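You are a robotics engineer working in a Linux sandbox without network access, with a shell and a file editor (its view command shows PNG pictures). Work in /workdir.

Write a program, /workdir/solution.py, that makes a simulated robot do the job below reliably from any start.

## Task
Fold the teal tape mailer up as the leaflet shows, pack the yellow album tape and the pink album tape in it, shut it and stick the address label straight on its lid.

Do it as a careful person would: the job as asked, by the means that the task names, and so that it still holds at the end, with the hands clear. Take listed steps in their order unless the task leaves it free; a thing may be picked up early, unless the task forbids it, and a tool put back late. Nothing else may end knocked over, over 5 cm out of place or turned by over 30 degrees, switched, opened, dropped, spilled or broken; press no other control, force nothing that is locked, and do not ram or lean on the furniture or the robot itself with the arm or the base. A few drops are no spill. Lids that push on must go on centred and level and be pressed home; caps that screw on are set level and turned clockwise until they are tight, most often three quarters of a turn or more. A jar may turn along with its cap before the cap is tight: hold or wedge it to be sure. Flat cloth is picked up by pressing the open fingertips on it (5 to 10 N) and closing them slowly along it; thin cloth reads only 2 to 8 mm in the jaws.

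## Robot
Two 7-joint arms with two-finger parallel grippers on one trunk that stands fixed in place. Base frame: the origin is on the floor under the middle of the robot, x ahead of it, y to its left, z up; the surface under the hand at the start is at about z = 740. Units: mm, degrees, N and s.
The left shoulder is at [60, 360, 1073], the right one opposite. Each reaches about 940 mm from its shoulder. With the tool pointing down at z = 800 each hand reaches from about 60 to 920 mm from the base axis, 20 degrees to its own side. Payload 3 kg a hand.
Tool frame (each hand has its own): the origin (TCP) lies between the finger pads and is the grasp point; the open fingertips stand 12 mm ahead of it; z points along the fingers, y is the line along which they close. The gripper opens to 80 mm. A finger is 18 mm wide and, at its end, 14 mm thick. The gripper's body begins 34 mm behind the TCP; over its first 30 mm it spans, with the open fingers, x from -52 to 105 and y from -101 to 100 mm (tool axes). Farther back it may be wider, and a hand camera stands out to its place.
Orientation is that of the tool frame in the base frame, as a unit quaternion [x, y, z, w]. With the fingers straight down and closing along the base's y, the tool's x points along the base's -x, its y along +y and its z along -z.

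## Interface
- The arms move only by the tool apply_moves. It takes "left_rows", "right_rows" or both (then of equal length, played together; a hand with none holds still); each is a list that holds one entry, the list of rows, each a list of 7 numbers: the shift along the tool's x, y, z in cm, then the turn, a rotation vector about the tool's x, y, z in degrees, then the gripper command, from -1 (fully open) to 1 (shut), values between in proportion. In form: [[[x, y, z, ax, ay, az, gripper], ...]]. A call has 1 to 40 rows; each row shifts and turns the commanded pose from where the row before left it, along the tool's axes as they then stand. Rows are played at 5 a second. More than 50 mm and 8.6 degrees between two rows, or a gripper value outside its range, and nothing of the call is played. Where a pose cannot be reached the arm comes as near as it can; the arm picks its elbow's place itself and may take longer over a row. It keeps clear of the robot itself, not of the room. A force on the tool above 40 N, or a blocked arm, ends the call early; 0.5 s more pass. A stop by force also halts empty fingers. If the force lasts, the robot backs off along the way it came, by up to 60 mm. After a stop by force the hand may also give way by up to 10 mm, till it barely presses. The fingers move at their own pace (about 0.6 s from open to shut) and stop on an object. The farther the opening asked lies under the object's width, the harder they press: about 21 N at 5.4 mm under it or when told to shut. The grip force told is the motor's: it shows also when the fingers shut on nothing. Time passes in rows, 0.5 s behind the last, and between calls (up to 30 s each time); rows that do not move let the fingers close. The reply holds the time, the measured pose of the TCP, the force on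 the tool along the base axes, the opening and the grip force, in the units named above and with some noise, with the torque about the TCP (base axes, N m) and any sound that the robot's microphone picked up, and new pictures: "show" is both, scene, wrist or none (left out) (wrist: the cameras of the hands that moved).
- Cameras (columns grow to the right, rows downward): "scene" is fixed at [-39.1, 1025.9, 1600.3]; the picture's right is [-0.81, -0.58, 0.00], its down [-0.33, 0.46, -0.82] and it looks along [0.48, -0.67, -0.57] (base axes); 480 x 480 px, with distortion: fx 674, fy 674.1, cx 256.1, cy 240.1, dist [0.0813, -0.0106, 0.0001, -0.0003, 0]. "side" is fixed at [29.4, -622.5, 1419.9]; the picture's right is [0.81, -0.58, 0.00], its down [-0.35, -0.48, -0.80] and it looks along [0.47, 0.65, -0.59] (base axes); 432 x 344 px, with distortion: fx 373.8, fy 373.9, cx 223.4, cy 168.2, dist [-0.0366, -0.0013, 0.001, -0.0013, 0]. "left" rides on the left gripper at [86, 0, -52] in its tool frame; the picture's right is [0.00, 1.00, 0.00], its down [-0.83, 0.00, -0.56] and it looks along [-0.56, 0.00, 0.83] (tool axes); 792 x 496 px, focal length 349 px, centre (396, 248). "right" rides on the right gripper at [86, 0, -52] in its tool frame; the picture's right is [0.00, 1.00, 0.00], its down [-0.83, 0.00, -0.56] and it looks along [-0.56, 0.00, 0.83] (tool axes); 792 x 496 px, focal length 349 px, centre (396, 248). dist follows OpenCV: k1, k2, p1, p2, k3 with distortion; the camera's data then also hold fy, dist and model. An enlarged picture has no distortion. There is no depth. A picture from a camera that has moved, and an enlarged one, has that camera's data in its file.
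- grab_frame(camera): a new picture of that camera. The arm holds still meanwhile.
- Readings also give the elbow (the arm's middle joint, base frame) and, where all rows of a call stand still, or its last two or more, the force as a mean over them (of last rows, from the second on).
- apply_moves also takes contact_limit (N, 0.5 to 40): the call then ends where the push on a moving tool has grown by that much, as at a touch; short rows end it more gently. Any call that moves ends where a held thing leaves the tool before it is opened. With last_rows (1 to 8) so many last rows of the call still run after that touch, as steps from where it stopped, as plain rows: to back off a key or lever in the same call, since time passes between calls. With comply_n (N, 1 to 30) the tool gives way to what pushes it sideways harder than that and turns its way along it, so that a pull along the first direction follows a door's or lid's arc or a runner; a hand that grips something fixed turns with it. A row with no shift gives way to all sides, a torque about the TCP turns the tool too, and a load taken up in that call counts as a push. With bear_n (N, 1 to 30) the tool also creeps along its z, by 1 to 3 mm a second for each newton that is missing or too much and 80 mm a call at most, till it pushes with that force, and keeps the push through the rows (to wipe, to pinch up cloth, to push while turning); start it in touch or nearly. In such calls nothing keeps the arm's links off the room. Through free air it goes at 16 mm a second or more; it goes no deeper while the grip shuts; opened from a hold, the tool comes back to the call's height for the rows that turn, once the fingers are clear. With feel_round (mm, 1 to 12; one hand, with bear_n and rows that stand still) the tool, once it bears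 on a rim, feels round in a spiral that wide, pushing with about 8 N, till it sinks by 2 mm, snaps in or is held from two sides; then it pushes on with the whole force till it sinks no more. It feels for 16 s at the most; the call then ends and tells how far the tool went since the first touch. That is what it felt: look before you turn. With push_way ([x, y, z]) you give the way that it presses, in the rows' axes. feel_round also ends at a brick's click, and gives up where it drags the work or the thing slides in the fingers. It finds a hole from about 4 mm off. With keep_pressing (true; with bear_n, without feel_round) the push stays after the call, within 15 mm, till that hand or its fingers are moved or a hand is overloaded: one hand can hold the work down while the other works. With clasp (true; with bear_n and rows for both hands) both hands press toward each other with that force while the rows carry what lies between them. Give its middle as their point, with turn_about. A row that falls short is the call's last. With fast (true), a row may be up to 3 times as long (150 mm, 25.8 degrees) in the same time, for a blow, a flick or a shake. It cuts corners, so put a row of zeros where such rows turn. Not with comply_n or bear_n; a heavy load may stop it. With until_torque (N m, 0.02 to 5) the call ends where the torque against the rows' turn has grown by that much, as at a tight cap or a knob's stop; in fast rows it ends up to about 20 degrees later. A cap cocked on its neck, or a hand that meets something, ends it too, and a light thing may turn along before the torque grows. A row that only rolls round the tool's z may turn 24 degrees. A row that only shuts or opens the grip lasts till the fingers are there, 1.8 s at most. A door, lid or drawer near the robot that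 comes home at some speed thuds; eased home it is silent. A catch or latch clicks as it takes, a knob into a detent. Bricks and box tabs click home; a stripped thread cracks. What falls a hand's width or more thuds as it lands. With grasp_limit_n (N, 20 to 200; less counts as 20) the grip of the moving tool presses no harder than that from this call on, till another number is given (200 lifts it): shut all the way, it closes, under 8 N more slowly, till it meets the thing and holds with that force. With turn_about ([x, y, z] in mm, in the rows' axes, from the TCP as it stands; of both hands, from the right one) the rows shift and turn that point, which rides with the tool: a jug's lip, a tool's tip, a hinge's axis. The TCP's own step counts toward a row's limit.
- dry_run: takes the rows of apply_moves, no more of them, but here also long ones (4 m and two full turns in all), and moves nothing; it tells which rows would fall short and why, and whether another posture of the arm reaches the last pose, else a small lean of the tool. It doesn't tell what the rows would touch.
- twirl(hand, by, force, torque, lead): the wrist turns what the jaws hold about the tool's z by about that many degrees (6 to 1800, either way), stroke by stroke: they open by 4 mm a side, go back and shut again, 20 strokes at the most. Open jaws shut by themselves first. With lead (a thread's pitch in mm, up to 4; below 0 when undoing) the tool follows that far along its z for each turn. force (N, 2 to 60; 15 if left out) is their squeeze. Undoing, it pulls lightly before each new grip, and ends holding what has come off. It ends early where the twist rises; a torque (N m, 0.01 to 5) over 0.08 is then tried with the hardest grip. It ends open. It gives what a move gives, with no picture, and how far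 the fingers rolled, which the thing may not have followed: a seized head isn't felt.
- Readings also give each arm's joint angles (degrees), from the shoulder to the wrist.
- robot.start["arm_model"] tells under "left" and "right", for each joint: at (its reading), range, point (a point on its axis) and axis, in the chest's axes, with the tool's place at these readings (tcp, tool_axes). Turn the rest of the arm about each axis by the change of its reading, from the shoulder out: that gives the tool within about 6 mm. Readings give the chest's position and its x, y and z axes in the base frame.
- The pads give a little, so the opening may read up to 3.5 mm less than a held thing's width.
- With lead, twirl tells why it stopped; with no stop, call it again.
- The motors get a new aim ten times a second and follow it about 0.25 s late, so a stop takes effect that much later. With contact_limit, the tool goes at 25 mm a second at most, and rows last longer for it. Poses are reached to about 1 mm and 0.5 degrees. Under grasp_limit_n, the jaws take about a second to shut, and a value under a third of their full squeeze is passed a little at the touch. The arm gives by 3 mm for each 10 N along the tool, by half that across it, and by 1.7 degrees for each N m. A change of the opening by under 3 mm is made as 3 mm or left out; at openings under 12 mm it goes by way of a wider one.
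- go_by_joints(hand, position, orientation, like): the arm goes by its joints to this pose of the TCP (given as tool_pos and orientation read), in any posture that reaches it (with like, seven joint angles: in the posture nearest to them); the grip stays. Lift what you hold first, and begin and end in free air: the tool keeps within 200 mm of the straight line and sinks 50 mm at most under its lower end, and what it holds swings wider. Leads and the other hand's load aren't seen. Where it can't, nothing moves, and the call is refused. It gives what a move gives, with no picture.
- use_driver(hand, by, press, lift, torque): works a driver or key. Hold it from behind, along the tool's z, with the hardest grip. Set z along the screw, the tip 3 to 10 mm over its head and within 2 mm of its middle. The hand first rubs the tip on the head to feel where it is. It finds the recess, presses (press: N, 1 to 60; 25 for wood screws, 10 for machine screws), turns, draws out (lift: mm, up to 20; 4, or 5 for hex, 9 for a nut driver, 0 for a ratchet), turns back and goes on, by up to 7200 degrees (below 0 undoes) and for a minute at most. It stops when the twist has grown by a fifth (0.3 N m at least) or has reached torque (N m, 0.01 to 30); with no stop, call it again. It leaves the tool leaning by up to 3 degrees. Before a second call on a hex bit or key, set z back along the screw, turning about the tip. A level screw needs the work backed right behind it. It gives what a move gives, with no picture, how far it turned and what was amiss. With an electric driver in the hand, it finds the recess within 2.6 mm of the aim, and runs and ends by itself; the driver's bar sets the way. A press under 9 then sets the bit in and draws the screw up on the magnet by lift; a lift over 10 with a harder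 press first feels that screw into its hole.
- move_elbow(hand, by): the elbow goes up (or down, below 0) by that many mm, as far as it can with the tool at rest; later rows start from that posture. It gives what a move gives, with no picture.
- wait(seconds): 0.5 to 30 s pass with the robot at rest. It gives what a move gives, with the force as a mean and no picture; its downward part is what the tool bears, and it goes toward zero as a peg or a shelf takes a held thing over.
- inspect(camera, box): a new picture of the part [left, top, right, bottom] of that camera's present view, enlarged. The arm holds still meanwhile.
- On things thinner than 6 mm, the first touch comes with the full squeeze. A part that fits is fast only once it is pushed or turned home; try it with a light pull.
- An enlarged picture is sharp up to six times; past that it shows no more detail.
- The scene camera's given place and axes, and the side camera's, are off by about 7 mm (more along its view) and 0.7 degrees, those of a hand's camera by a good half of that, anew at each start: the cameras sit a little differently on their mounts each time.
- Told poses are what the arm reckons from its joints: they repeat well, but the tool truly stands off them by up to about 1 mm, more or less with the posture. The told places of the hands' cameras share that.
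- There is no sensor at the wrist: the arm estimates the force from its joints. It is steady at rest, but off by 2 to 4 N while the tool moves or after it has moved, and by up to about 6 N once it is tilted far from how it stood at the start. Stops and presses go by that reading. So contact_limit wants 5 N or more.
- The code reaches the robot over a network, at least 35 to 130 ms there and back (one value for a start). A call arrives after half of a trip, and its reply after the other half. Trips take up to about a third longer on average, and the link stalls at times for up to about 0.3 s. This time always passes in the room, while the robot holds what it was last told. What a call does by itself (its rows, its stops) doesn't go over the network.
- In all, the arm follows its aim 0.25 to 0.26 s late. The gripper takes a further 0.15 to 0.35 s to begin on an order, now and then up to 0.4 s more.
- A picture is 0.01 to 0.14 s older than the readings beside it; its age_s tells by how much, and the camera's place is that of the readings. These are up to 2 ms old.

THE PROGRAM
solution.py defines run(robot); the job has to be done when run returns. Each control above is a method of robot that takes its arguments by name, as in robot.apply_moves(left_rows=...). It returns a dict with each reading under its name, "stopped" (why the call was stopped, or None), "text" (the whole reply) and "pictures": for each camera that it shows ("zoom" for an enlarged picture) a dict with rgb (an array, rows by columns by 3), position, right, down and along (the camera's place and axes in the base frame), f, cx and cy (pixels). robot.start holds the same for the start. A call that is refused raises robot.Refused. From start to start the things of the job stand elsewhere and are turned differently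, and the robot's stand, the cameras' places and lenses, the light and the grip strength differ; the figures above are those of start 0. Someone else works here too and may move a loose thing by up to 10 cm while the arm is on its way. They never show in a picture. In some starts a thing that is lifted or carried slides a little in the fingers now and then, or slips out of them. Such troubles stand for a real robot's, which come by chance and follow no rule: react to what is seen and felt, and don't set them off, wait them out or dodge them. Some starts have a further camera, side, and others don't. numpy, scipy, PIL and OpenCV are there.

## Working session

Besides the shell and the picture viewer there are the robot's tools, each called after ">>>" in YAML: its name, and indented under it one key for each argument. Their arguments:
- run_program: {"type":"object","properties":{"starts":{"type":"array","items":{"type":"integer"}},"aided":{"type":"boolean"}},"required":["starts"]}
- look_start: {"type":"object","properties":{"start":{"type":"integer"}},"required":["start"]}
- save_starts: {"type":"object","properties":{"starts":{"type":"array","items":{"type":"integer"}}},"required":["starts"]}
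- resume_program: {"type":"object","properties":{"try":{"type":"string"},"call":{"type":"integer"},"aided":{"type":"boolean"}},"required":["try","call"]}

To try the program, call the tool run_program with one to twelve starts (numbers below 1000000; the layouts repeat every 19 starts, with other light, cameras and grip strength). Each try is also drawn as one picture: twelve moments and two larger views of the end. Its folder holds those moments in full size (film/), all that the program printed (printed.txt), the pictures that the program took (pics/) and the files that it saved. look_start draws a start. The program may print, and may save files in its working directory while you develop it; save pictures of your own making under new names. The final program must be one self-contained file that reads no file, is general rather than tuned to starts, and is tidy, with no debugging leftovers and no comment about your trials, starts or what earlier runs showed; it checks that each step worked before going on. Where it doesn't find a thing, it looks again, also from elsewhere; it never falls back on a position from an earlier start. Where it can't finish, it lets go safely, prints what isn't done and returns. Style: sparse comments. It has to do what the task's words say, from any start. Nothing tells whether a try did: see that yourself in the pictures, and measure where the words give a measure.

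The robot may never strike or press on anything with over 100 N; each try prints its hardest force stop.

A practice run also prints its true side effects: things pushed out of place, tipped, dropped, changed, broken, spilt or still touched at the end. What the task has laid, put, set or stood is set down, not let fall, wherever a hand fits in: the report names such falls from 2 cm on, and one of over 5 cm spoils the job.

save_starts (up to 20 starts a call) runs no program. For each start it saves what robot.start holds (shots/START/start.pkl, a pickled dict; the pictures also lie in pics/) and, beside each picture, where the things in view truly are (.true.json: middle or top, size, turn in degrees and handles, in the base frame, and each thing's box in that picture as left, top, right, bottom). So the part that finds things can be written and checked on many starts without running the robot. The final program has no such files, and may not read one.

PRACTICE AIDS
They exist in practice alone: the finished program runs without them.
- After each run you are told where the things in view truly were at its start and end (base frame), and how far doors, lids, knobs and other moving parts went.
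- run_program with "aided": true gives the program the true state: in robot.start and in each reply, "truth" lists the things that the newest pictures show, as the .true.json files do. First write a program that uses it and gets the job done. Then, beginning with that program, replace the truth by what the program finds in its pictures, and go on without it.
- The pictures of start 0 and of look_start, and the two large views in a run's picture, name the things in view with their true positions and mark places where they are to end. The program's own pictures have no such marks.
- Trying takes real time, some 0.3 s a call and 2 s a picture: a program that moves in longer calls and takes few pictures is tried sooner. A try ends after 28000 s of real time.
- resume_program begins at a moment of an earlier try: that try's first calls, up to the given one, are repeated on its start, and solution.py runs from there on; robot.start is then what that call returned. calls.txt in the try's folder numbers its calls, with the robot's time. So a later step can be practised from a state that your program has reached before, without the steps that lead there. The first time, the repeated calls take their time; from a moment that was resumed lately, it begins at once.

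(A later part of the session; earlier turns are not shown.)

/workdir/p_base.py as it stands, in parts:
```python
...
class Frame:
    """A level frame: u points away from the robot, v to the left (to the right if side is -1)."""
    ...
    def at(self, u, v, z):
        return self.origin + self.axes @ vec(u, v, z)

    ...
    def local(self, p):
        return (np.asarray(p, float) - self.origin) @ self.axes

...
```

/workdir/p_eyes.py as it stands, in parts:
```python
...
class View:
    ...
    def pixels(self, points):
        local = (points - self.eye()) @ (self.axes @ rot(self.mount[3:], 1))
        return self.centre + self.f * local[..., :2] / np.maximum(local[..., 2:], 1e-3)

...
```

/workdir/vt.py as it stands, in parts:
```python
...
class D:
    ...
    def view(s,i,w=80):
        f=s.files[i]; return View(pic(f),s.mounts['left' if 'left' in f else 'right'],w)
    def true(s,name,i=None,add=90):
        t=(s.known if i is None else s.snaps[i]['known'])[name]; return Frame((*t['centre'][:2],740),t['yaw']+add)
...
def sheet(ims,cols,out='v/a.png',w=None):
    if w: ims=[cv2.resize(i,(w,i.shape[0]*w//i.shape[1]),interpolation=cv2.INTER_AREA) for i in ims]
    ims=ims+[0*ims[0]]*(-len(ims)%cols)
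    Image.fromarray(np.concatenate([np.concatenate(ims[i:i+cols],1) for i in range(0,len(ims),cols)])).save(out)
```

```bash
cd /workdir && sed -n 330,530p p_job.py
```

```text
        self.go({hand: self.arms.travel(hand, gate, b.tip(-45, 40, 170, b.tool(90, -15), speed=150), over(110, speed=150))})
        self.snap(hand, 'left')  #D
        self.go({hand: [over(15, speed=120), over(1, speed=30, rest=1)]})
        self.tell('in', hand)  #D
        self.go({hand: [jaws(26), over(1, 3, speed=20, rest=2), over(25, 3, speed=25), over(110),
                        b.tip(-45, 40, 170, b.tool(90, -15))]})
        self.tell('out', hand)  #D

    # ---- wings, tuck flap and lid

    def lean_on(self, hand):
        """Holds the box down by one double wall."""
        f = self.box.of(hand)
        M = f.tool(90, 0, 43)
        self.go({hand: [f.tip(-20, 170, 170, f.tool(70, 0, 30), 80), f.tip(0, 110, 110, M)] + f.press(0, 90, 64.3, M, 80, 10)})
        self.tell('lean', hand)  #D

    def fold_wing(self, hand):
        """Turns the wing forward between the jaws, then squeezes it against the lid so that it stays folded."""
        f = self.box.of(hand)
        clear = f.tip(0, 150, 220, f.tool(80, 0, 15), 20)

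        def held(angle, up=0, w=None, **how):
            M = rot(Z, f.side * angle) @ f.tool(90, 0, 25)
            return tip(f.at(56.5 - 36 * sin(angle), 77.5 + 36 * cos(angle), 126) - up * M[:, 2], M, w, **how)

        def front(u, v, out, w=50, z=126, speed=60):
            return f.tip(u + w / 2, v, z, f.tool(90, 0, out), w, speed=speed)

        self.go({hand: [clear, f.tip(45, 130, 185, f.tool(90, -8, 20), 44), held(0, 36), held(0, speed=100), jaws(0, rest=4)]})
        self.tell('wpinch', hand)  #D
        self.expect_grip(hand, 1.5, 5, 'the wing')
        self.go({hand: [held(angle, speed=60) for angle in (15, 30, 45, 60, 75, 90)] + [to(rest=8)]})
        self.tell('w90', hand)  #D
        self.go({hand: [held(65, speed=60), held(60, w=30, rest=2), held(60, 60, speed=120), front(30, 120, 15, 20, 175, 220),
                        front(52, 130, 18, 24, 160, 220), front(54, 130, 22, 28, 134, 150)]})
        self.tell('wpre', hand)  #D
        self.go({hand: [front(46, 122, 28, 40, 130), front(34, 106, 36), front(26, 86, 48), front(26, 70, 56), front(30, 58, 60)]})
        self.tell('wing', hand)  #D
        self.go({hand: [jaws(30), jaws(14), jaws(8, rest=3)]})
        self.tell('wsq', hand)  #D
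        self.wait(3)
        self.go({hand: [jaws(50, rest=1), front(28, 85, 50, speed=80), front(20, 112, 30), front(0, 125, 15, z=170, speed=220), clear]})
        self.tell('woff', hand)  #D

    def crease_tuck(self, hand):
        f = self.box.of(hand)

        def palm(u, z, **how):
            return f.tip(u, 30, z - 46, f.tool(90), 80, **how)

        def held(angle, w=None, **how):
            return f.tip(56.5 - 18 * sin(angle), 30, 172 + 18 * cos(angle), f.tool(90, -angle), w, **how)

        self.go({hand: [palm(-20, 300), palm(54, 300), held(0, speed=120), jaws(0, rest=4)]})
        self.tell('tuck', hand)  #D
        self.expect_grip(hand, 1.5, 5, 'the tuck flap')
        self.go({hand: [held(angle, speed=60) for angle in (20, 40, 58)] + [to(rest=7), held(35), held(25, 40), jaws(80, rest=1),
                                                                           palm(52, 232, speed=100)]})
        self.tell('bent', hand)  #D
        self.go({hand: [palm(u, z, speed=25) for u, z in ((50, 222), (38, 213), (27, 199), (20, 176))]})
        self.tell('palm', hand)  #D
        self.wait(2)
        self.go({hand: [palm(18, 290, speed=120)]})
        self.tell('creased', hand)  #D
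        self.snap(hand)  #D

    def shut_lid(self, hand):
        """One open finger brings the lid down while the other keeps the tuck flap bent until it is inside."""
        f, other = self.box.of(hand), OTHER[hand]
        g = self.box.of(other)

        def skewed(gap, lean):
            return f.tool(102.7 - np.degrees(np.arccos(gap / 82)), lean)

        def cage(lid, tuck, gap, up=0, **how):
            t, lean = lid + tuck, 30 - lid
            p = f.at(56.5 - 110 * sin(lid) - 31 * sin(t) + 1.4 * cos(t), 28, 62 + up + 110 * cos(lid) + 31 * cos(t) + 1.4 * sin(t))
            return tip(p + gap / 2 * f.dir(cos(lean), 0, -sin(lean)), skewed(gap, lean), 80, **how)

        def on_lid(lid, lean, gap, deep=0):
            p = f.at(56.5 - 82 * sin(lid) + 1.4 * cos(lid), 28, 62 + 82 * cos(lid) + 1.4 * sin(lid) - deep)
            return tip(p - gap / 2 * f.dir(cos(lean), 0, -sin(lean)), skewed(gap, lean), 80, speed=40)

        self.go({hand: [cage(0, 35, 52, up=35), cage(0, 35, 52, speed=80)] + [cage(*c, speed=60) for c in (
            (0, 50, 52), (0, 70, 52), (0, 85, 46), (8, 90, 38), (16, 92, 35), (24, 94, 35), (32, 96, 35), (40, 99, 35), (48, 106, 35))]})
        self.tell('c48', hand)  #D
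        self.go({hand: [cage(lid, 111, 36, speed=60) for lid in (55, 62, 68)]})
        self.tell('c68', hand)  #D
        self.go({hand: [on_lid(*c) for c in ((70, -22, 42), (74, -10, 48), (82, 0, 52), (90, 4, 52), (90, 4, 52, 4), (90, 4, 52, 8))]})
        self.tell('shut', hand)  #D
        self.wait(4)
        self.park(**{hand: [on_lid(90, 4, 52, -30), f.tip(0, 80, 170, f.tool(50, 10))],
                     other: [g.tip(0, 110, 100, g.tool(90, 0, 43), speed=60), g.tip(0, 150, 200, g.tool(70, 10, 10))]})
        self.tell('closed')  #D

    def close(self):
        f = self.box.of('left')
        self.go({'left': [f.tip(-60, 120, 170, f.tool(60, 5, 10), 24)]})
        self.hold_wall('left', 44, 56, 22, -1)
        if 'MOCK' in globals(): MOCK.extra.clear()  #D
        self.fold_wing('right')
        self.slide('left', Frame((self.site().origin[0], max(min(self.lane, 20), self.rack[1] + 300, -45), TABLE), 0))
        self.lean_on('right')
        f = self.box.of('left')
        self.go({'left': self.off_wall('left', 50) + [f.tip(-60, 110, 150, f.tool(85, 0, 15))]})
        self.tell('let go')  #D
        self.fold_wing('left')
        self.mark('wings')  #D
        self.crease_tuck('left')
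        self.mark('tuck')  #D
        self.shut_lid('left')
        self.mark('closed')  #D

    # ---- label

    def label_tool(self, f, bend=60):
        """Jaws astride the label's first third when it is bent up, the hand leaning to its own side by the skew."""
        return rot(f.dir(sin(bend), 0, cos(bend)), -f.side * self.skew) @ f.tool(90, bend - 90)

    def under_label(self, f, u, z, w=80, **how):
        M = self.label_tool(f)
        return tip(f.at(u, 0, z) + w / 2 * across(M, Z), M, w, **how)

    def reach_label(self, label):
        """Brings the hand that is best placed for it over the label: the left one, unless that stands too near its shoulder."""
        def strain(choice):
            hand, self.skew = choice
            room = np.linalg.norm(from_shoulder(hand, *self.under_label(label.of(hand), -33, 70)[:2]))
            return self.skew + max(300 - room, room - 720, 0) / 2

        for hand, self.skew in sorted(((h, skew) for h in SIDE for skew in range(0, 36, 5)), key=strain)[:8]:
            f = label.of(hand)
            way = [self.under_label(f, u, z) for u, z in ((-45, 135), (-57, 85), (-50, 58), (-33, 70), (-6, 150), (-50, 58))]
            if 'no clear posture' in self.arms.shortfall(hand, way):
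                continue
            if hand == 'right':
                self.go({'left': [BASE.tip(480, 680, 380, BASE.tool(0, 20))]})
            first = [to(way[0][0] + 60 * Z - 50 * way[0][1][:, 2] * (hand == 'right'), way[0][1])]
            if not self.arms.shortfall(hand, first + way):
                self.go({hand: first + way[:1]})
                return hand
            if self.arms.swing(hand, way[0], AT_FEEDER[hand]) and not self.arms.shortfall(hand, way):
                self.tell('swung', hand)  #D
                return hand
            self.park(left=[], right=[])
        raise Failed('the label is out of reach')

    def peel_label(self, hand, label):
        f = label.of(hand)
        M = self.label_tool(f)

        def under(*place, **how):
            return self.under_label(f, *place, **how)

        self.tell(f'skew{hand[0]}{self.skew}', hand)  #D
        self.snap(hand)  #D
        self.go({hand: [under(-57, 85), under(-50, 58, speed=100), under(-36, 52, speed=60, rest=1)]})
        self.tell('lab', hand)  #D
        self.snap(hand)  #D
        self.go({hand: [under(u, z, speed=30) for u, z in ((-33, 70), (-28, 80), (-24, 85))] + [under(-23, 86, 12, speed=45)]})
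        self.tell('labup', hand)  #D
        self.go({hand: [under(-22, 87, 0, speed=20, rest=4)]})
        self.tell('labpinch', hand)  #D
        self.go({hand: [f.tip(u, 0, z, M, speed=40) for u, z in ((-18, 105), (-10, 125), (-6, 150))] + [f.tip(-6, 0, 215, M, speed=150)]})
        self.tell('peeled', hand)  #D
        self.snap(hand)  #D

    def stick_label(self, hand):
        """Lays the label on from its far end; the other hand holds it down while the finger comes off the glue."""
        other = OTHER[hand]
        lid = Frame(self.box.at(-1, -18.5, 61.5), self.box.yaw)
        f, g = lid.of(hand), lid.of(other)
        aside = (self.lane - lid.origin[1]) * g.side
        M, N, flat = self.label_tool(f, 45), g.tool(175, 33, -6), f.tool(0)
        touch = 9 * abs(N[2, 0]) + 14 * abs(N[2, 1])
        if not self.arms.swing(hand, f.tip(-5, 0, 160, M), OVER_LID):
            self.go({hand: self.arms.travel(hand, f.tip(-5, 0, 160, M, speed=150))})
        self.park(**{other: []})
        self.snap(hand, other)  #D
        self.go({hand: [f.tip(-5, 0, 66, M, speed=80, rest=1)]})
        self.snap(hand, other)  #D
        self.go({hand: [f.tip(u, 0, z, M, speed=30, rest=1) for u, z in ((-6, 59), (-11, 51), (-17.5, 32), (-26.3, 11.5))]})
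        self.tell('laid', hand)  #D
        self.snap(hand, other)  #D
        self.mark('laid')  #D
        above = [g.tip(50, aside + 130, 240, g.tool(110, 15), 0), g.tip(85, aside + 10, 190, g.tool(175, 22)), g.tip(80, 0, 70, N)]
        self.go({other: above + [g.tip(50, 0, 40, N)] + g.press(30, 0, touch, N, 0, 5)})
        self.tell('labhold', other)  #D
        self.go({hand: [f.tip(-19.3, 0, 19, M, 20, speed=14, rest=1), f.tip(-34, 0, 19, M, speed=20, rest=1), f.tip(-58, 0, 28, M, speed=40)]})
        self.tell('away', hand)  #D
        self.park(**{other: [g.tip(38, 0, 30, N, speed=60), *above[::-1]]})
        way = [f.tip(-45, 0, 70, M), f.tip(0, 0, 70, f.tool(60)), f.tip(30, 0, 40, flat, 0)]
        for u in (30, 0, -30):
            way += f.press(u, 0, 0, flat, 0, 4) + [to(rest=2), f.tip(u, 0, 12, flat, speed=60)]
        self.go({hand: way})
        self.tell('stuck', hand)  #D
        self.park(**{hand: [f.tip(0, 20, 100, f.tool(0, 10))]})
```

```bash
cd /workdir && cat dev.py e_full.py sites.py mk.py keep.sh && cat mock.py
```

```text
# ---- dev shim
import pickle, base64
LOG=[];SNAPS=[]
class Counted:
    def __init__(s, r, n=0):
        s.r=r; s.n=n; s.start=r.start; s.Refused=r.Refused; s.truth=r.start.get('truth',[]); s.known={t['name']:t for t in s.truth}
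    def __getattr__(s, k):
        f=getattr(s.r,k)
        def g(**kw):
            o=f(**kw); s.n+=1
            if isinstance(o,dict) and 'left_joint angles' in o: LOG.append((k,kw,{q:v for q,v in o.items() if q not in('pictures','truth')}))
            if isinstance(o,dict) and o.get('truth'): s.truth=o['truth']; s.known.update({t['name']:t for t in s.truth})
            return o
        return g
ABBR={'front wall':'fw','back wall':'bw','lid':'lid','tuck flap':'tuck'}
def _tr(self):
    o=[]; head=[]
    for t in self.robot.truth:
        n=t['name'].replace('teal tape mailer','').strip()
        if 'now' in t:
            v=t['now']; k=ABBR.get(n) or ''.join(w[0] for w in n.split())
            if abs(v)>=1.5 and (abs(v-90)>=1.5 or k in('lid','tuck','llw','rlw') or k not in self.done90): o.append(f"{k}={v:.0f}")
            if abs(v-90)<1.5: self.done90.add(k)
            else: self.done90.discard(k)
        elif n=='' and self.box is not None:
            c=self.box.local(t['centre']); head=[f"box({c[0]:.0f},{c[1]:.0f},{c[2]:.0f}) y{t['yaw']+90-self.box.yaw:.0f} t{t['tilt']}"]
        elif ('album' in n or n=='address label') and self.box is not None and 'centre' in t:
            c=self.box.local(t['centre'])
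            if np.hypot(c[0],c[1])<150: o.append(f"~{n[0].upper()}({c[0]:.0f},{c[1]:.0f},{c[2]:.0f})y{t['yaw']-self.box.yaw:.0f}t{t['tilt']}")
    return ' '.join(head+sorted(o))
def _tell(self,tag,*hands):
    if not hasattr(self,'done90'): self.done90=set()
    a=self.arms; r=a.last; f=self.box or Frame((0,0,740),0); o=[]
    for h in hands:
        p,M=a.pose(h); q=f.local(p+M@vec(0,0,12)); F=f.axes.T@a.force(h)
        o.append(f"{h[0].upper()}({q[0]:.0f},{q[1]:.0f},{q[2]:.1f}) F({F[0]:.0f},{F[1]:.0f},{F[2]:.0f}) w{a.width(h)}")
    snd=[l for l in r['text'].split('\n') if any(k in l for k in('sound','click','thud'))]
    with open('trace.txt','a') as fh: print(f"{tag} #{self.robot.n} t{r['clock']:.0f}",*o,_tr(self),*snd,file=fh)
    if tag in('fail','end'): print(tag,f"t{r['clock']:.0f}",*o,_tr(self))
def _true(self,name): return self.robot.known.get(name)
def _tframe(self,name,add=90):
    t=_true(self,name); return Frame((*t['centre'][:2],740),t['yaw']+add)
def _mark(self,name):
    import cloudless
def _enc(v):
    if type(v).__module__ in('builtins','numpy'):
        return {k:_enc(x) for k,x in v.items()} if type(v) is dict else [_enc(x) for x in v] if type(v) is list else v
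    return {'__cls':type(v).__name__,'d':{k:_enc(x) for k,x in v.__dict__.items() if k not in('robot','arms')}}
def _dec(v,j):
    if type(v) is dict and '__cls' in v:
        o=object.__new__(globals()[v['__cls']]); o.__dict__.update({k:_dec(x,j) for k,x in v['d'].items()})
        if v['__cls']=='Eyes': o.robot=j.robot
        return o
    return {k:_dec(x,j) for k,x in v.items()} if type(v) is dict else [_dec(x,j) for x in v] if type(v) is list else v
def _mark(self,name):
    st={k:_enc(v) for k,v in self.__dict__.items() if k not in('robot','arms','go','wait')}
    pickle.dump(dict(n=self.robot.n,aim=self.arms.aim,goal=self.arms.goal,st=st,known=self.robot.known),open(f'ck_{name}.pkl','wb'))
    with open('trace.txt','a') as fh: print(f'[ck {name} #{self.robot.n}]',file=fh)
def _snap(self,*cams):
    for c in cams:
        self.robot.grab_frame(camera=c)
        if 'MOCK' not in globals():
            SNAPS.append(dict(n=self.robot.n,cam=c,known=dict(self.robot.known),truth=self.robot.truth,box=self.box and (self.box.origin,self.box.yaw),pose=self.arms.pose(c),line=__import__('sys')._getframe(1).f_code.co_name))
def _note(self,lines,stop):
    o=[re.sub(r'out of reach, approached as far as the arm can: ','short ',t)[:170] for t in lines if 'out of reach' in t]+([stop[:90]] if stop else [])
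    if o and 'MOCK' not in globals():
        with open('trace.txt','a') as fh: print('  !',self.robot.n,*o,file=fh)
Arms.note=_note
Job.tell=_tell; Job.true=_true; Job.tframe=_tframe; Job.mark=_mark; Job.snap=_snap
def begin(robot):
    ck=pickle.loads(base64.b64decode(CK)) if CK else None
    robot.start.setdefault('pictures',{})
    j=Job(Counted(robot,ck['n'] if ck else 0))
    if ck:
        j.arms.aim={h:(*a,ck['gap'][h]) for h,a in ck['aim'].items()} if 'gap' in ck else ck['aim']
        j.arms.goal=dict(j.arms.aim)
        j.robot.known={**ck['known'],**j.robot.known}
        for k,v in ck['st'].items(): setattr(j,k,_dec(v,j))
    return j
def run(robot):
    j=begin(robot)
    try: experiment(j)
    except Failed as e:
        print('FAILED',e); j.tell('fail','left','right')
    if 'MOCK' not in globals(): pickle.dump(LOG,open('log.pkl','wb')); pickle.dump(SNAPS,open('snaps.pkl','wb'))
def mock_lid(j):
    f=j.box
    MOCK.extra['lid']=np.array([f.at(u,v,z) for u in(55,58) for v,z in((-77,62),(77,62),(-129,105),(129,105),(-129,148),(129,148),(-73,228),(73,228))])
def setup(j,out=True):
    j.park(left=[],right=[]); j.snap('left','right')
    j.tell('survey')
    j.go({h:[BASE.of(h).tip(470,140,290,BASE.of(h).tool(110))] for h in SIDE}); j.snap('left','right')
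    j.park(left=[],right=[])
    j.box=j.tframe('teal tape mailer'); j.edge,j.lane=SITES[layout_of(j)]
    j.rack=np.mean([j.true(c+' album tape')['centre'] for c in('yellow','pink')],0)
    far={h:max(np.linalg.norm(p-vec(60,360*SIDE[h],0)[:2]) for p in (j.box.at(210,0,0)[:2],j.site().at(245,0,0)[:2])) for h in SIDE}
    j.holder='right' if far['left']>790 and far['right']<far['left'] else 'left'
    if ROLE: j.holder=ROLE
def packing(j):
    j.snap('left','right')
    if 'MOCK' in globals(): MOCK.free=True
    j.pack(j.tframe('yellow album tape',0),2.8,36,35)
    if 'MOCK' in globals(): del MOCK.O['yellow a']
    j.snap('left','right')
    j.pack(j.tframe('pink album tape',0),19.8,28,43)
    if 'MOCK' in globals(): del MOCK.O['pink alb']
    j.park(right=[]); j.snap('left','right')
    j.mark('packed')
def labelling(j):
    j.snap('left','right')
    label=j.tframe('address label'); hand=j.reach_label(label)
    j.peel_label(hand,label)
    j.mark('label')
    j.stick_label(hand)
    j.snap('left','right'); j.tell('end')
def experiment(j):
    setup(j); j.erect(); packing(j); j.close(); labelling(j)
ROLE=None
SITES={0: (356, 8), 1: (356, 58), 2: (306, -44), 3: (256, 5), 4: (306, -46), 5: (256, 49), 6: (356, 6), 7: (406, -104), 8: (306, 1), 9: (256, -49), 10: (406, -39), 11: (306, 54), 12: (406, 108), 13: (356, 1), 14: (256, -92), 15: (206, -100), 16: (256, 53), 17: (306, 55), 18: (356, 10)}
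BOXES={0: (568.0, 45.0), 1: (542.0, 109.0), 2: (467.0, -25.0), 3: (420.0, -22.0), 4: (496.0, -76.0), 5: (368.0, 63.0), 6: (533.0, 39.0), 7: (540.0, -81.0), 8: (416.0, -14.0), 9: (352.0, -17.0), 10: (535.0, -75.0), 11: (433.0, 53.0), 12: (551.0, 123.0), 13: (436.0, 10.0), 14: (408.0, -47.0), 15: (386.0, -57.0), 16: (447.0, 59.0), 17: (496.0, 36.0), 18: (437.0, -33.0)}
def layout_of(j):
    c=j.true('teal tape mailer')['centre']
    return min(BOXES,key=lambda s:np.hypot(BOXES[s][0]-c[0],BOXES[s][1]-c[1]))
import sys,base64,glob,pickle,os
def source(exp='exp.py',ck=''):
    return ''.join(open(f).read() for f in('p_base.py','p_eyes.py','p_job.py','dev.py') if os.path.exists(f))+f'CK={ck!r}\n'+open(exp).read()
if __name__=='__main__':
    ck=''
    if len(sys.argv)>2:
        a=sys.argv[1].split(':'); d=glob.glob(f'runs/{int(a[0]):03d}_*'+('' if len(a)<2 else 'start'+a[1]))[0]; raw=open(f'{d}/ck_{sys.argv[2]}.pkl','rb').read(); ck=base64.b64encode(raw).decode()
        print('resume',d[5:],pickle.loads(raw)['n'])
    s=source(ck=ck); compile(s,'s','exec'); open('solution.py','w').write(s)
#!/bin/bash
for d in runs/$1_*; do n=$(basename $d); mkdir -p data/$n; cp -r $d/pics/* data/$n/ 2>/dev/null; cp $d/known.pkl $d/snaps.pkl data/$n/ 2>/dev/null; done
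import pickle,sys,numpy as np
from geo import *
from lay import things,R2
from mk import source
import os
GAIN=float(os.environ.get('GAIN',3))
PICK={0:(776,-370),6:(776,-370),7:(826,-470),10:(826,-420),11:(726,-320),12:(826,-270),13:(776,-370),16:(676,-320),18:(776,-370)}
MAIL={1:(786,435,-90),2:(711,331,-90),7:(797,268,-86),10:(808,342,-90),11:(726,430,-91),12:(796,485,-90),14:(696,285,-90),16:(672,430,-87),17:(715,430,-90)}
def world(s):
    T=things(s)
    if s in PICK: T['pickup leaflet']=dict(name='pickup leaflet',centre=[*PICK[s],873],yaw=90)
    if s in MAIL: T['mailer leaflet']=dict(name='mailer leaflet',centre=[*MAIL[s][:2],873],yaw=MAIL[s][2])
    return T
def obstacles(s):
    T=world(s);O={}
    def put(n,P,t):
        P=np.array(P,float);O[n]=np.c_[P[:,:2]@R2(t['yaw']).T+t['centre'][:2],P[:,2]]
    for n,t in T.items():
        if 'leaflet' in n:
            k=1
            put(n[:6],[(a,k*b,z) for a in(-210,210) for b,z in((-96,740),(-90,740),(70,1005),(96,1005))],t)
            put(n[:4]+'sup',[(a,k*b,z) for a in(-162,162) for b,z in((-96,740),(96,740),(50,960))],t)
        elif n in('label feeder','tape holder') or 'album' in n:
            a,c=t['size'][:2]
            if t['tilt']==90: c=t['size'][2]
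            put(n[:8],boxp((-a/2,a/2),(-c/2,c/2),t['foot_top_z']),t)
    if 'label fe' not in O:
        t=T['address label']; put('label fe',boxp((-60,60),(-20,98),(740,815)),t)
    px,py=T['pickup leaflet']['centre'][:2]
    O['tubes']=boxp((px-320,px-155),(py-280,py-110),(740,838))
    O['stand']=boxp((-100,165),(-450,450),(600,762))
    return O,T
def follow(K,q,p,M,g=3,m0=17):
    for it in range(8):
        x,N,P,A=K.fk(q);e=np.r_[(p-x)/300,R.from_matrix(M@N.T).as_rotvec()]
        if it and np.linalg.norm(e)<3e-4: break
        J=np.r_[np.cross(A,x-P).T/300,A.T];lo,hi=q-K.rng[:,0],K.rng[:,1]-q
        z=g*(np.maximum(0,1-lo/m0)-np.maximum(0,1-hi/m0))*(it==0)
        w=np.where((np.minimum(lo,hi)<1e-6)&(it>0),.02,1);Jw=J*w
        Ji=w[:,None]*Jw.T@np.linalg.inv(Jw@Jw.T+1e-5*np.eye(6))
        d=np.degrees(Ji@e)+z-Ji@J@z
        q=np.clip(q+d*min(1,20/(np.abs(d).max()+1e-9)),K.rng[:,0],K.rng[:,1])
    return q,np.linalg.norm(e)
class Mock:
    Refused=Exception
    def __init__(s,layout,every=2):
        s.start=pickle.load(open(f'/workdir/shots/{layout}/start.pkl','rb'));s.O,s.T=obstacles(layout);s.start['truth']=list(s.T.values())
        s.K={h:Kin(h,s.start) for h in('left','right')};s.q={h:k.at.copy() for h,k in s.K.items()};s.w={h:80 for h in s.K}
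        s.cmd={h:(np.array(s.start[h+'_tool_pos']),R.from_quat(s.start[h+'_orientation']).as_matrix()) for h in s.K}
        s.t=0;s.log=[];s.every=every;s.tag='';s.extra={};s.layout=layout
    def reply(s):
        r=dict(stopped=None,text='',clock=s.t,truth=s.start['truth'],pictures={})
        for h in s.K:
            p,M=s.cmd[h];r.update({h+'_tool_pos':p,h+'_orientation':R.from_matrix(M).as_quat(),h+'_width':max(s.w[h],2.8),h+'_force':[0,0,0],h+'_joint angles':s.q[h]})
        return r
    def apply_moves(s,**k):
        rows={h:k[h+'_rows'][0] for h in s.K if h+'_rows' in k};n=len(next(iter(rows.values())));worst={}
        def note(key,v,what):
            if v<worst.get(key,(1e9,))[0]: worst[key]=(v,what)
        A={h:arm(s.K[h],s.q[h],s.w[h]) for h in s.K}
        for i in range(n):
            for h,rr in rows.items():
                p,M=s.cmd[h];r=np.array(rr[i]);s.w[h]=40*(1-r[6]);K=s.K[h];q=s.q[h]
                if not r[:6].any(): continue
                for part in(.5,1):
                    s.cmd[h]=(p+M@r[:3]*10*part,M@R.from_rotvec(r[3:6]*part,degrees=True).as_matrix());q,e=follow(K,q,*s.cmd[h],g=GAIN)
                if e>4e-3:
                    note('reach'+h[0].upper(),-e*300,'');q2,e2=K.ik(*s.cmd[h],np.r_[-50,70,72,135,-85,55,s.q[h][6]],80)
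                    if e2<e and e>.03: q=q2
                s.q[h]=q
                d=np.linalg.norm(s.cmd[h][0]-210*s.cmd[h][1][:,2]-K.P[0]*[1,1,0]-[0,0,1073]);note('near'+h[0].upper(),d-276,'')
                m=np.minimum(s.q[h]-s.K[h].rng[:,0],s.K[h].rng[:,1]-s.q[h]);note(h[0].upper(),m.min()*3,f'j{m.argmin()+1}')
            if i%s.every==0 or i==n-1:
                for h in rows:
                    A[h]=arm(s.K[h],s.q[h],s.w[h])
                    for o,P in {**s.O,**s.extra}.items():
                        c=closest({n_:v for n_,v in A[h].items() if not(n_[0]=='f' and o in('yellow a','pink alb','label fe') and s.free)},{o:P},30)
                        if len(c)>1: note(h[0].upper()+':'+o,c[0],c[1])
                    z=min((v[:,2].min()-740,n_) for n_,v in A[h].items() if n_[0]!='f');note('table'+h[0].upper(),z[0],z[1])
                c=closest(A['left'],A['right'],40)
                if len(c)>1: note('arms',c[0],c[1]+'-'+c[2])
        s.t+=n/5+.6;s.log.append((s.tag,worst));return s.reply()
    free=False
    def go_by_joints(s,hand,position,orientation,like):
        K=s.K[hand];M=R.from_quat(orientation).as_matrix();q,e=K.ik(np.array(position),M,like,200);worst={}
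        if e>2e-3: s.log.append(('',{'joints':(-e*300,hand)}))
        if np.abs(q-s.q[hand]).max()>25:
            o='left' if hand=='right' else 'right';B=arm(s.K[o],s.q[o],s.w[o])
            for t in np.linspace(.1,.9,7):
                A=arm(K,s.q[hand]+t*(q-s.q[hand]),s.w[hand])
                for n,c in [(n,closest(A,{n:P},30)) for n,P in s.O.items()]+[('arms',closest(A,B,40))]:
                    if len(c)>1 and c[0]<worst.get('J'+hand[0]+':'+n,(1e9,))[0]: worst['J'+hand[0]+':'+n]=(c[0],c[1])
            s.log.append(('',worst))
        s.q[hand]=q;s.cmd[hand]=(np.array(position),M);s.t+=4
        return s.reply()
    def dry_run(s,**k):
        r=s.reply();r['text']='fall short' if os.environ.get('SWING') and len(next(iter(k.values()))[0])==7 else '';return r
    def move_elbow(s,hand,by): s.q[hand]=lower(s.K[hand],s.q[hand],by);s.t+=2;return s.reply()
    def wait(s,seconds): s.t+=seconds;return s.reply()
    def __getattr__(s,k): return lambda **kw:s.reply()
def go(layout,src,lim=12):
    g={};exec(src,g);m=Mock(layout);seen={}
    def tell(self,tag,*h):
        seen[tag]=seen.get(tag,0)+1; tag+="'"*(seen[tag]-1)
        if os.environ.get('JL') and h: print(tag,*[x[0].upper()+str(m.q[x].round().astype(int).tolist()).replace(' ','') for x in h])
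        if tag.startswith('skew'): m.log.append(('skew',{tag[4:]:(0,'')}))
        m.log[:]=[(t or tag,w) for t,w in m.log]
    g['Job'].tell=tell;g['Job'].mark=lambda *a:None;g['print']=lambda *a,**k:None;g['MOCK']=m
    g['run'](m);out={}
    for t,w in m.log:
        for k,(v,what) in w.items():
            if v<lim and v<out.get((t,k),(1e9,))[0]: out[t,k]=(v,what)
    return layout,m.t,out
if __name__=='__main__':
    from multiprocessing import Pool
    import os
    src=source(sys.argv[1])+os.environ.get('SET','')
    L=[int(a) for a in sys.argv[2:]] or range(19);A={};lim=float(os.environ.get('LIM',8));only=os.environ.get('ONLY','').split()
    with Pool(2) as p:
        for l,t,out in p.starmap(go,[(l,src,lim) for l in L]):
            for (tag,k),(v,what) in out.items():
                if not only or tag.strip("'") in only: A.setdefault(tag,{}).setdefault((k,what),[]).append(f'{l}:{v:.0f}' if v else str(l))
    for tag,d in A.items():
        print((tag+' | '+'; '.join(f"{k.replace(' ','')} {w} [{' '.join(v) if len(v)<9 else str(len(v))+'x '+v[0]}]" for (k,w),v in d.items()))[:330])
```

```bash
cd /workdir && cat vt.py t_blank.py t_box.py t_rack.py t_lab.py t_v2.py
```

```text
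import json,glob,pickle,time,sys,os
from PIL import Image
exec(open('p_base.py').read()+open('p_eyes.py').read())
from sites import SITES
def pic(f):
    c=json.load(open(f[:-4]+'.json')); c['rgb']=np.array(Image.open(f).convert('RGB')); return c
class D:
    def __init__(s,d):
        s.d=d; s.start=int(d.split('start')[1]); s.mounts={h:np.zeros(6) for h in SIDE}
        s.files=[f for f in sorted(glob.glob(d+'/*.png')) if not os.path.basename(f).startswith('000')]
        s.snaps=pickle.load(open(d+'/snaps.pkl','rb')) if os.path.exists(d+'/snaps.pkl') else None
        if not s.snaps: s.snaps=None
        s.known=s.snaps[3]['known'] if s.snaps else pickle.load(open(d+'/known.pkl','rb'))
        if os.path.exists(d+'/mounts.pkl'): s.mounts=pickle.load(open(d+'/mounts.pkl','rb'))
    def view(s,i,w=80):
        f=s.files[i]; return View(pic(f),s.mounts['left' if 'left' in f else 'right'],w)
    def true(s,name,i=None,add=90):
        t=(s.known if i is None else s.snaps[i]['known'])[name]; return Frame((*t['centre'][:2],740),t['yaw']+add)
def diff(f,g,mod=360):
    d=g.local(f.origin); return f"({d[0]:5.1f},{d[1]:5.1f},{(f.yaw-g.yaw+mod/2)%mod-mod/2:5.1f})"
def draw(view,shape,origin,axes,col=(255,0,0),im=None,k=1):
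    if im is None: im=cv2.resize(view.rgb.astype(np.uint8),None,fx=k,fy=k,interpolation=cv2.INTER_CUBIC)
    P,_=shape.outline((view.eye()-origin)@axes,4)
    for u,v in (view.pixels(origin+P@axes.T)+.5)*k-.5:
        if abs(u)<1e4 and abs(v)<1e4: cv2.circle(im,(int(round(u)),int(round(v))),1,col,-1)
    return im
def sheet(ims,cols,out='v/a.png',w=None):
    if w: ims=[cv2.resize(i,(w,i.shape[0]*w//i.shape[1]),interpolation=cv2.INTER_AREA) for i in ims]
    ims=ims+[0*ims[0]]*(-len(ims)%cols)
    Image.fromarray(np.concatenate([np.concatenate(ims[i:i+cols],1) for i in range(0,len(ims),cols)])).save(out)
from vt import *
def calibrate(V,f,mounts):
    return settle(V,BLANK,f,(14,7,4,3),slack=[(m,(3,3,5,.4,.4,.4)) for m in mounts]+[(v.shift,[.5]*3) for v in V])
if __name__=='__main__':
  for d in sorted(glob.glob(sys.argv[1] if len(sys.argv)>1 else 'data/*')):
    o=D(d); t0=time.time()
    for m in o.mounts.values(): m[:]=0
    V=[o.view(i) for i in range(4)]
    f,sh0=locate(V,BLANK,Frame((500,0,740),0),(240,300),48,12)
    g,sh=calibrate(V,f,o.mounts.values())
    if o.snaps: g,sh=calibrate(V+[o.view(4),o.view(5,0)],g,o.mounts.values())
    T=o.true('teal tape mailer')
    print(d[5:].ljust(12),diff(f,T),f'{sh0:.2f}',diff(g,T),f'{sh:.2f} t{time.time()-t0:.1f}')
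    pickle.dump(o.mounts,open(d+'/mounts.pkl','wb')); pickle.dump((g.origin,g.yaw),open(d+'/blank.pkl','wb'))
from vt import *
rng=np.random.default_rng(0)
for d in sorted(glob.glob('data/08*')):
    o=D(d); S=o.snaps
    if o.start==14: continue
    out=[]
    for k in [k for k,s in enumerate(S) if s['line'] in('packing','labelling') and s['cam']=='left']:
        if abs(S[k+1]['pose'][0][2]-1076)>3: continue
        V=[o.view(k),o.view(k+1)]; T=o.true('teal tape mailer',k)
        g,sh=locate(V,BOX,Frame(T.origin+[*rng.uniform(-90,90,2),0],0),110,24); out.append(f'{diff(g,T)}{sh:.2f}')
    print(o.start,*out)
from vt import *
TOPS=Shape(colour,*TAPE_TOPS); ims=[]
for d in sorted(glob.glob('data/*')):
    o=D(d); V=[o.view(i) for i in range(4)]; e,l=SITES[o.start%19]; t0=time.time()
    y,p=(o.true(c+' album tape',add=0) for c in('yellow','pink')); T=Frame((y.origin+p.origin)/2,y.yaw)
    f,sc=scan(V[1:3],HOLDER,Frame((e+170,l-380,740),45),(150,220),8,range(-45,45,6))
    c=[scan(V[1:3],TOPS,Frame(f.origin,f.yaw+a),16,2,np.arange(-9,9.1,1.5)) for a in(0,90)]
    g,s2=max(c,key=lambda c:c[1]); h,sh=settle(V[1:3],TOPS,g,(3,2))
    q,sq=scan(V[1:3],TOPS,Frame((e+170,l-380,740),90),(150,220),4,range(-90,90,4))
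    print(d[5:].ljust(12),diff(f,T,90),f'{sc:.2f}',diff(g,T,180),f'{s2:.2f} {min(c[0][1],c[1][1]):.2f}',diff(h,T,180),f'{sh:.2f} |',diff(q,T,180),f'{sq:.2f} t{time.time()-t0:.1f}')
from vt import *
def up(f,z): return Frame(f.origin+z*Z,f.yaw)
for d in sorted(glob.glob('data/*')):
    o=D(d); S=o.snaps; V=[o.view(i) for i in range(4)]; e,l=SITES[o.start%19]; t0=time.time(); T=o.true('address label'); out=[]
    sets=[V[:1]]
    if not S: sets.append([o.view(4)])
    else:
        sets+=[[o.view(k)] for k,s in enumerate(S) if s['line']=='labelling' and s['cam']=='left'][:1]
    for vs in sets:
        g,sh=locate(vs,LABEL,Frame((e+150,l+380,815),0),(170,230),60); out.append(f'{diff(g,T)}{sh:.2f}')
    for k in [k for k,s in enumerate(S or []) if s['line']=='peel_label'][:1]:
        v=o.view(k); q,sh=locate([v],LABEL,g,100,24); out.append(f'close {diff(q,T)}{sh:.2f}')
        x,sh=fit([v],LABEL,q.origin,q.axes,(7,4,3),(9,9,3,2,2,5)); out.append(str(x.round(1)))
    for k in [k for k,s in enumerate(S or []) if s['line']=='labelling' and s['cam']=='left'][1:]:
        q,sh=locate([o.view(k)],LABEL,g,20,12); out.append(f'gone {sh:.2f}')
        B=o.true('teal tape mailer',k); vs=[o.view(k),o.view(k+1)]
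        q,sh=locate(vs,LABEL,up(B,61.5),50,30); out.append(f'lid {diff(q,o.true("address label",k))}{sh:.2f}')
    print(d[5:].replace('_start',':'),*out)
from vt import *
WING=Shape(teal,[(u-56.5,v,1.4) for u,v in HALF[3:11]],[(u-56.5,-v,1.4) for u,v in HALF[10:2:-1]],convex=False)
TOP=block((-54.5,54.5),(-8.5,8.5),[78])
def spot(views,near,slots,turns=(0,),reach=110):
    holder,hs=scan(views,HOLDER,near,reach,8,range(-42,43,6))
    tops=Shape(colour,*[TOP+v*Y for v in slots])
    rack,sc=max((scan(views,tops,Frame(holder.origin,holder.yaw+a),14,2,np.arange(-9,9.1,1.5)) for a in turns),key=lambda c:c[1])
    return holder,hs,sc,*settle(views,tops,rack,(5,3))
for d in sorted(glob.glob('data/08*')):
    o=D(d); S=o.snaps; out=[]
    for k in [k for k,s in enumerate(S) if s['line']=='crease_back_wall']:
        v=o.view(k,50); f=Frame(*S[k]['box'])
        for a in(65,35):
            x,sh=fit([v],WING,f.at(56.5,0,1.4),f.axes@rot(Y,-a),(20,10,5),(2,2,1,.5,10,1)); out.append(f'bw {a-x[4]:.0f} {sh:.2f}')
    if o.start==14: continue
    y,p=(o.true(c+' album tape',add=0) for c in('yellow','pink')); T=Frame((y.origin+p.origin)/2,y.yaw)
    K=[k for k,s in enumerate(S) if s['line']=='packing']; e,l=SITES[o.start%19]
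    h,hs,sc,g,sh=spot([o.view(K[1])],Frame((e+170,l-380,740),0),(-35,35),(0,90),(150,220)); out.append(f'park {diff(h,T,90)}{hs:.2f} {diff(g,T,180)}{sc:.2f} {sh:.2f}')
    print(o.start,*out); out=[]
    P=[k for k,s in enumerate(S) if s['line']=='pack']
    for k,slots in((P[0],(-35,35)),(P[1],(-35,35)),(P[5],(35,)),(P[6],(35,)),(P[6],(-35,))):
        h,hs,sc,g,sh=spot([o.view(k,45)],Frame(T.origin+[30,-50,0],T.yaw+10),slots); out.append(f'{hs:.2f}{diff(g,T)}{sh:.2f}')
    print('    ',*out); out=[]
    for k,vs,z,c in((K[2],[K[2]],19.8,'yellow'),(K[2],[K[2]],36.8,'yellow'),(K[4],K[4:6],36.8,'pink'),(K[0],K[:1],19.8,'yellow')):
        B=o.true('teal tape mailer',k); q,sh=locate([o.view(i) for i in vs],Shape(colour,block((-35,35),(-54.5,54.5),[z])),B,24,12,4)
        out.append(f'{diff(q,o.true(c+" album tape",k),180)}{sh:.2f}')
    print('    in',*out)
```

```bash
cd /workdir && ls data | tr '\n' ' ' && python3 - <<'E'
from vt import *
ims=[]
for d in sorted(glob.glob('data/08*')):
    o=D(d); S=o.snaps
    if o.start==14: continue
    y,p=(o.true(c+' album tape',add=0) for c in('yellow','pink')); T=Frame((y.origin+p.origin)/2,y.yaw)
    K=[k for k,s in enumerate(S) if s['line']=='packing']; P=[k for k,s in enumerate(S) if s['line']=='pack']
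    print(o.start,T.origin.round(),round(T.yaw),T.local(y.origin).round())
    for k,w in((K[1],80),(P[0],45)):
        v=o.view(k,w); c=v.pixels(T.at(0,0,45)).astype(int); r=70 if w==80 else 150
        im=cv2.copyMakeBorder(v.rgb.astype(np.uint8),200,200,200,200,cv2.BORDER_CONSTANT)[c[1]+200-r:c[1]+200+r,c[0]+200-r:c[0]+200+r]
        ims.append(cv2.resize(im,(240,240)))
sheet(ims,6)
E
```

```text
079_start13 079_start14 079_start15 079_start16 079_start17 079_start3 079_start4 079_start5 079_start8 079_start9 080_start14 080_start16 080_start3 080_start7 081_start33 081_start35 081_start41 081_start62 16 [ 398. -261.  740.] 82 [ -0. -35.   0.]
3 [ 432. -322.  740.] -99 [ -0. -35.   0.]
7 [ 584. -422.  740.] 167 [ -0. -35.   0.]
33 [ 350. -489.  740.] -178 [  0. -35.   0.]
35 [ 398. -261.  740.] 82 [ -0. -35.   0.]
41 [ 432. -322.  740.] -99 [ -0. -35.   0.]
62 [ 414. -297.  740.] 147 [ -1. -35.   0.]
```

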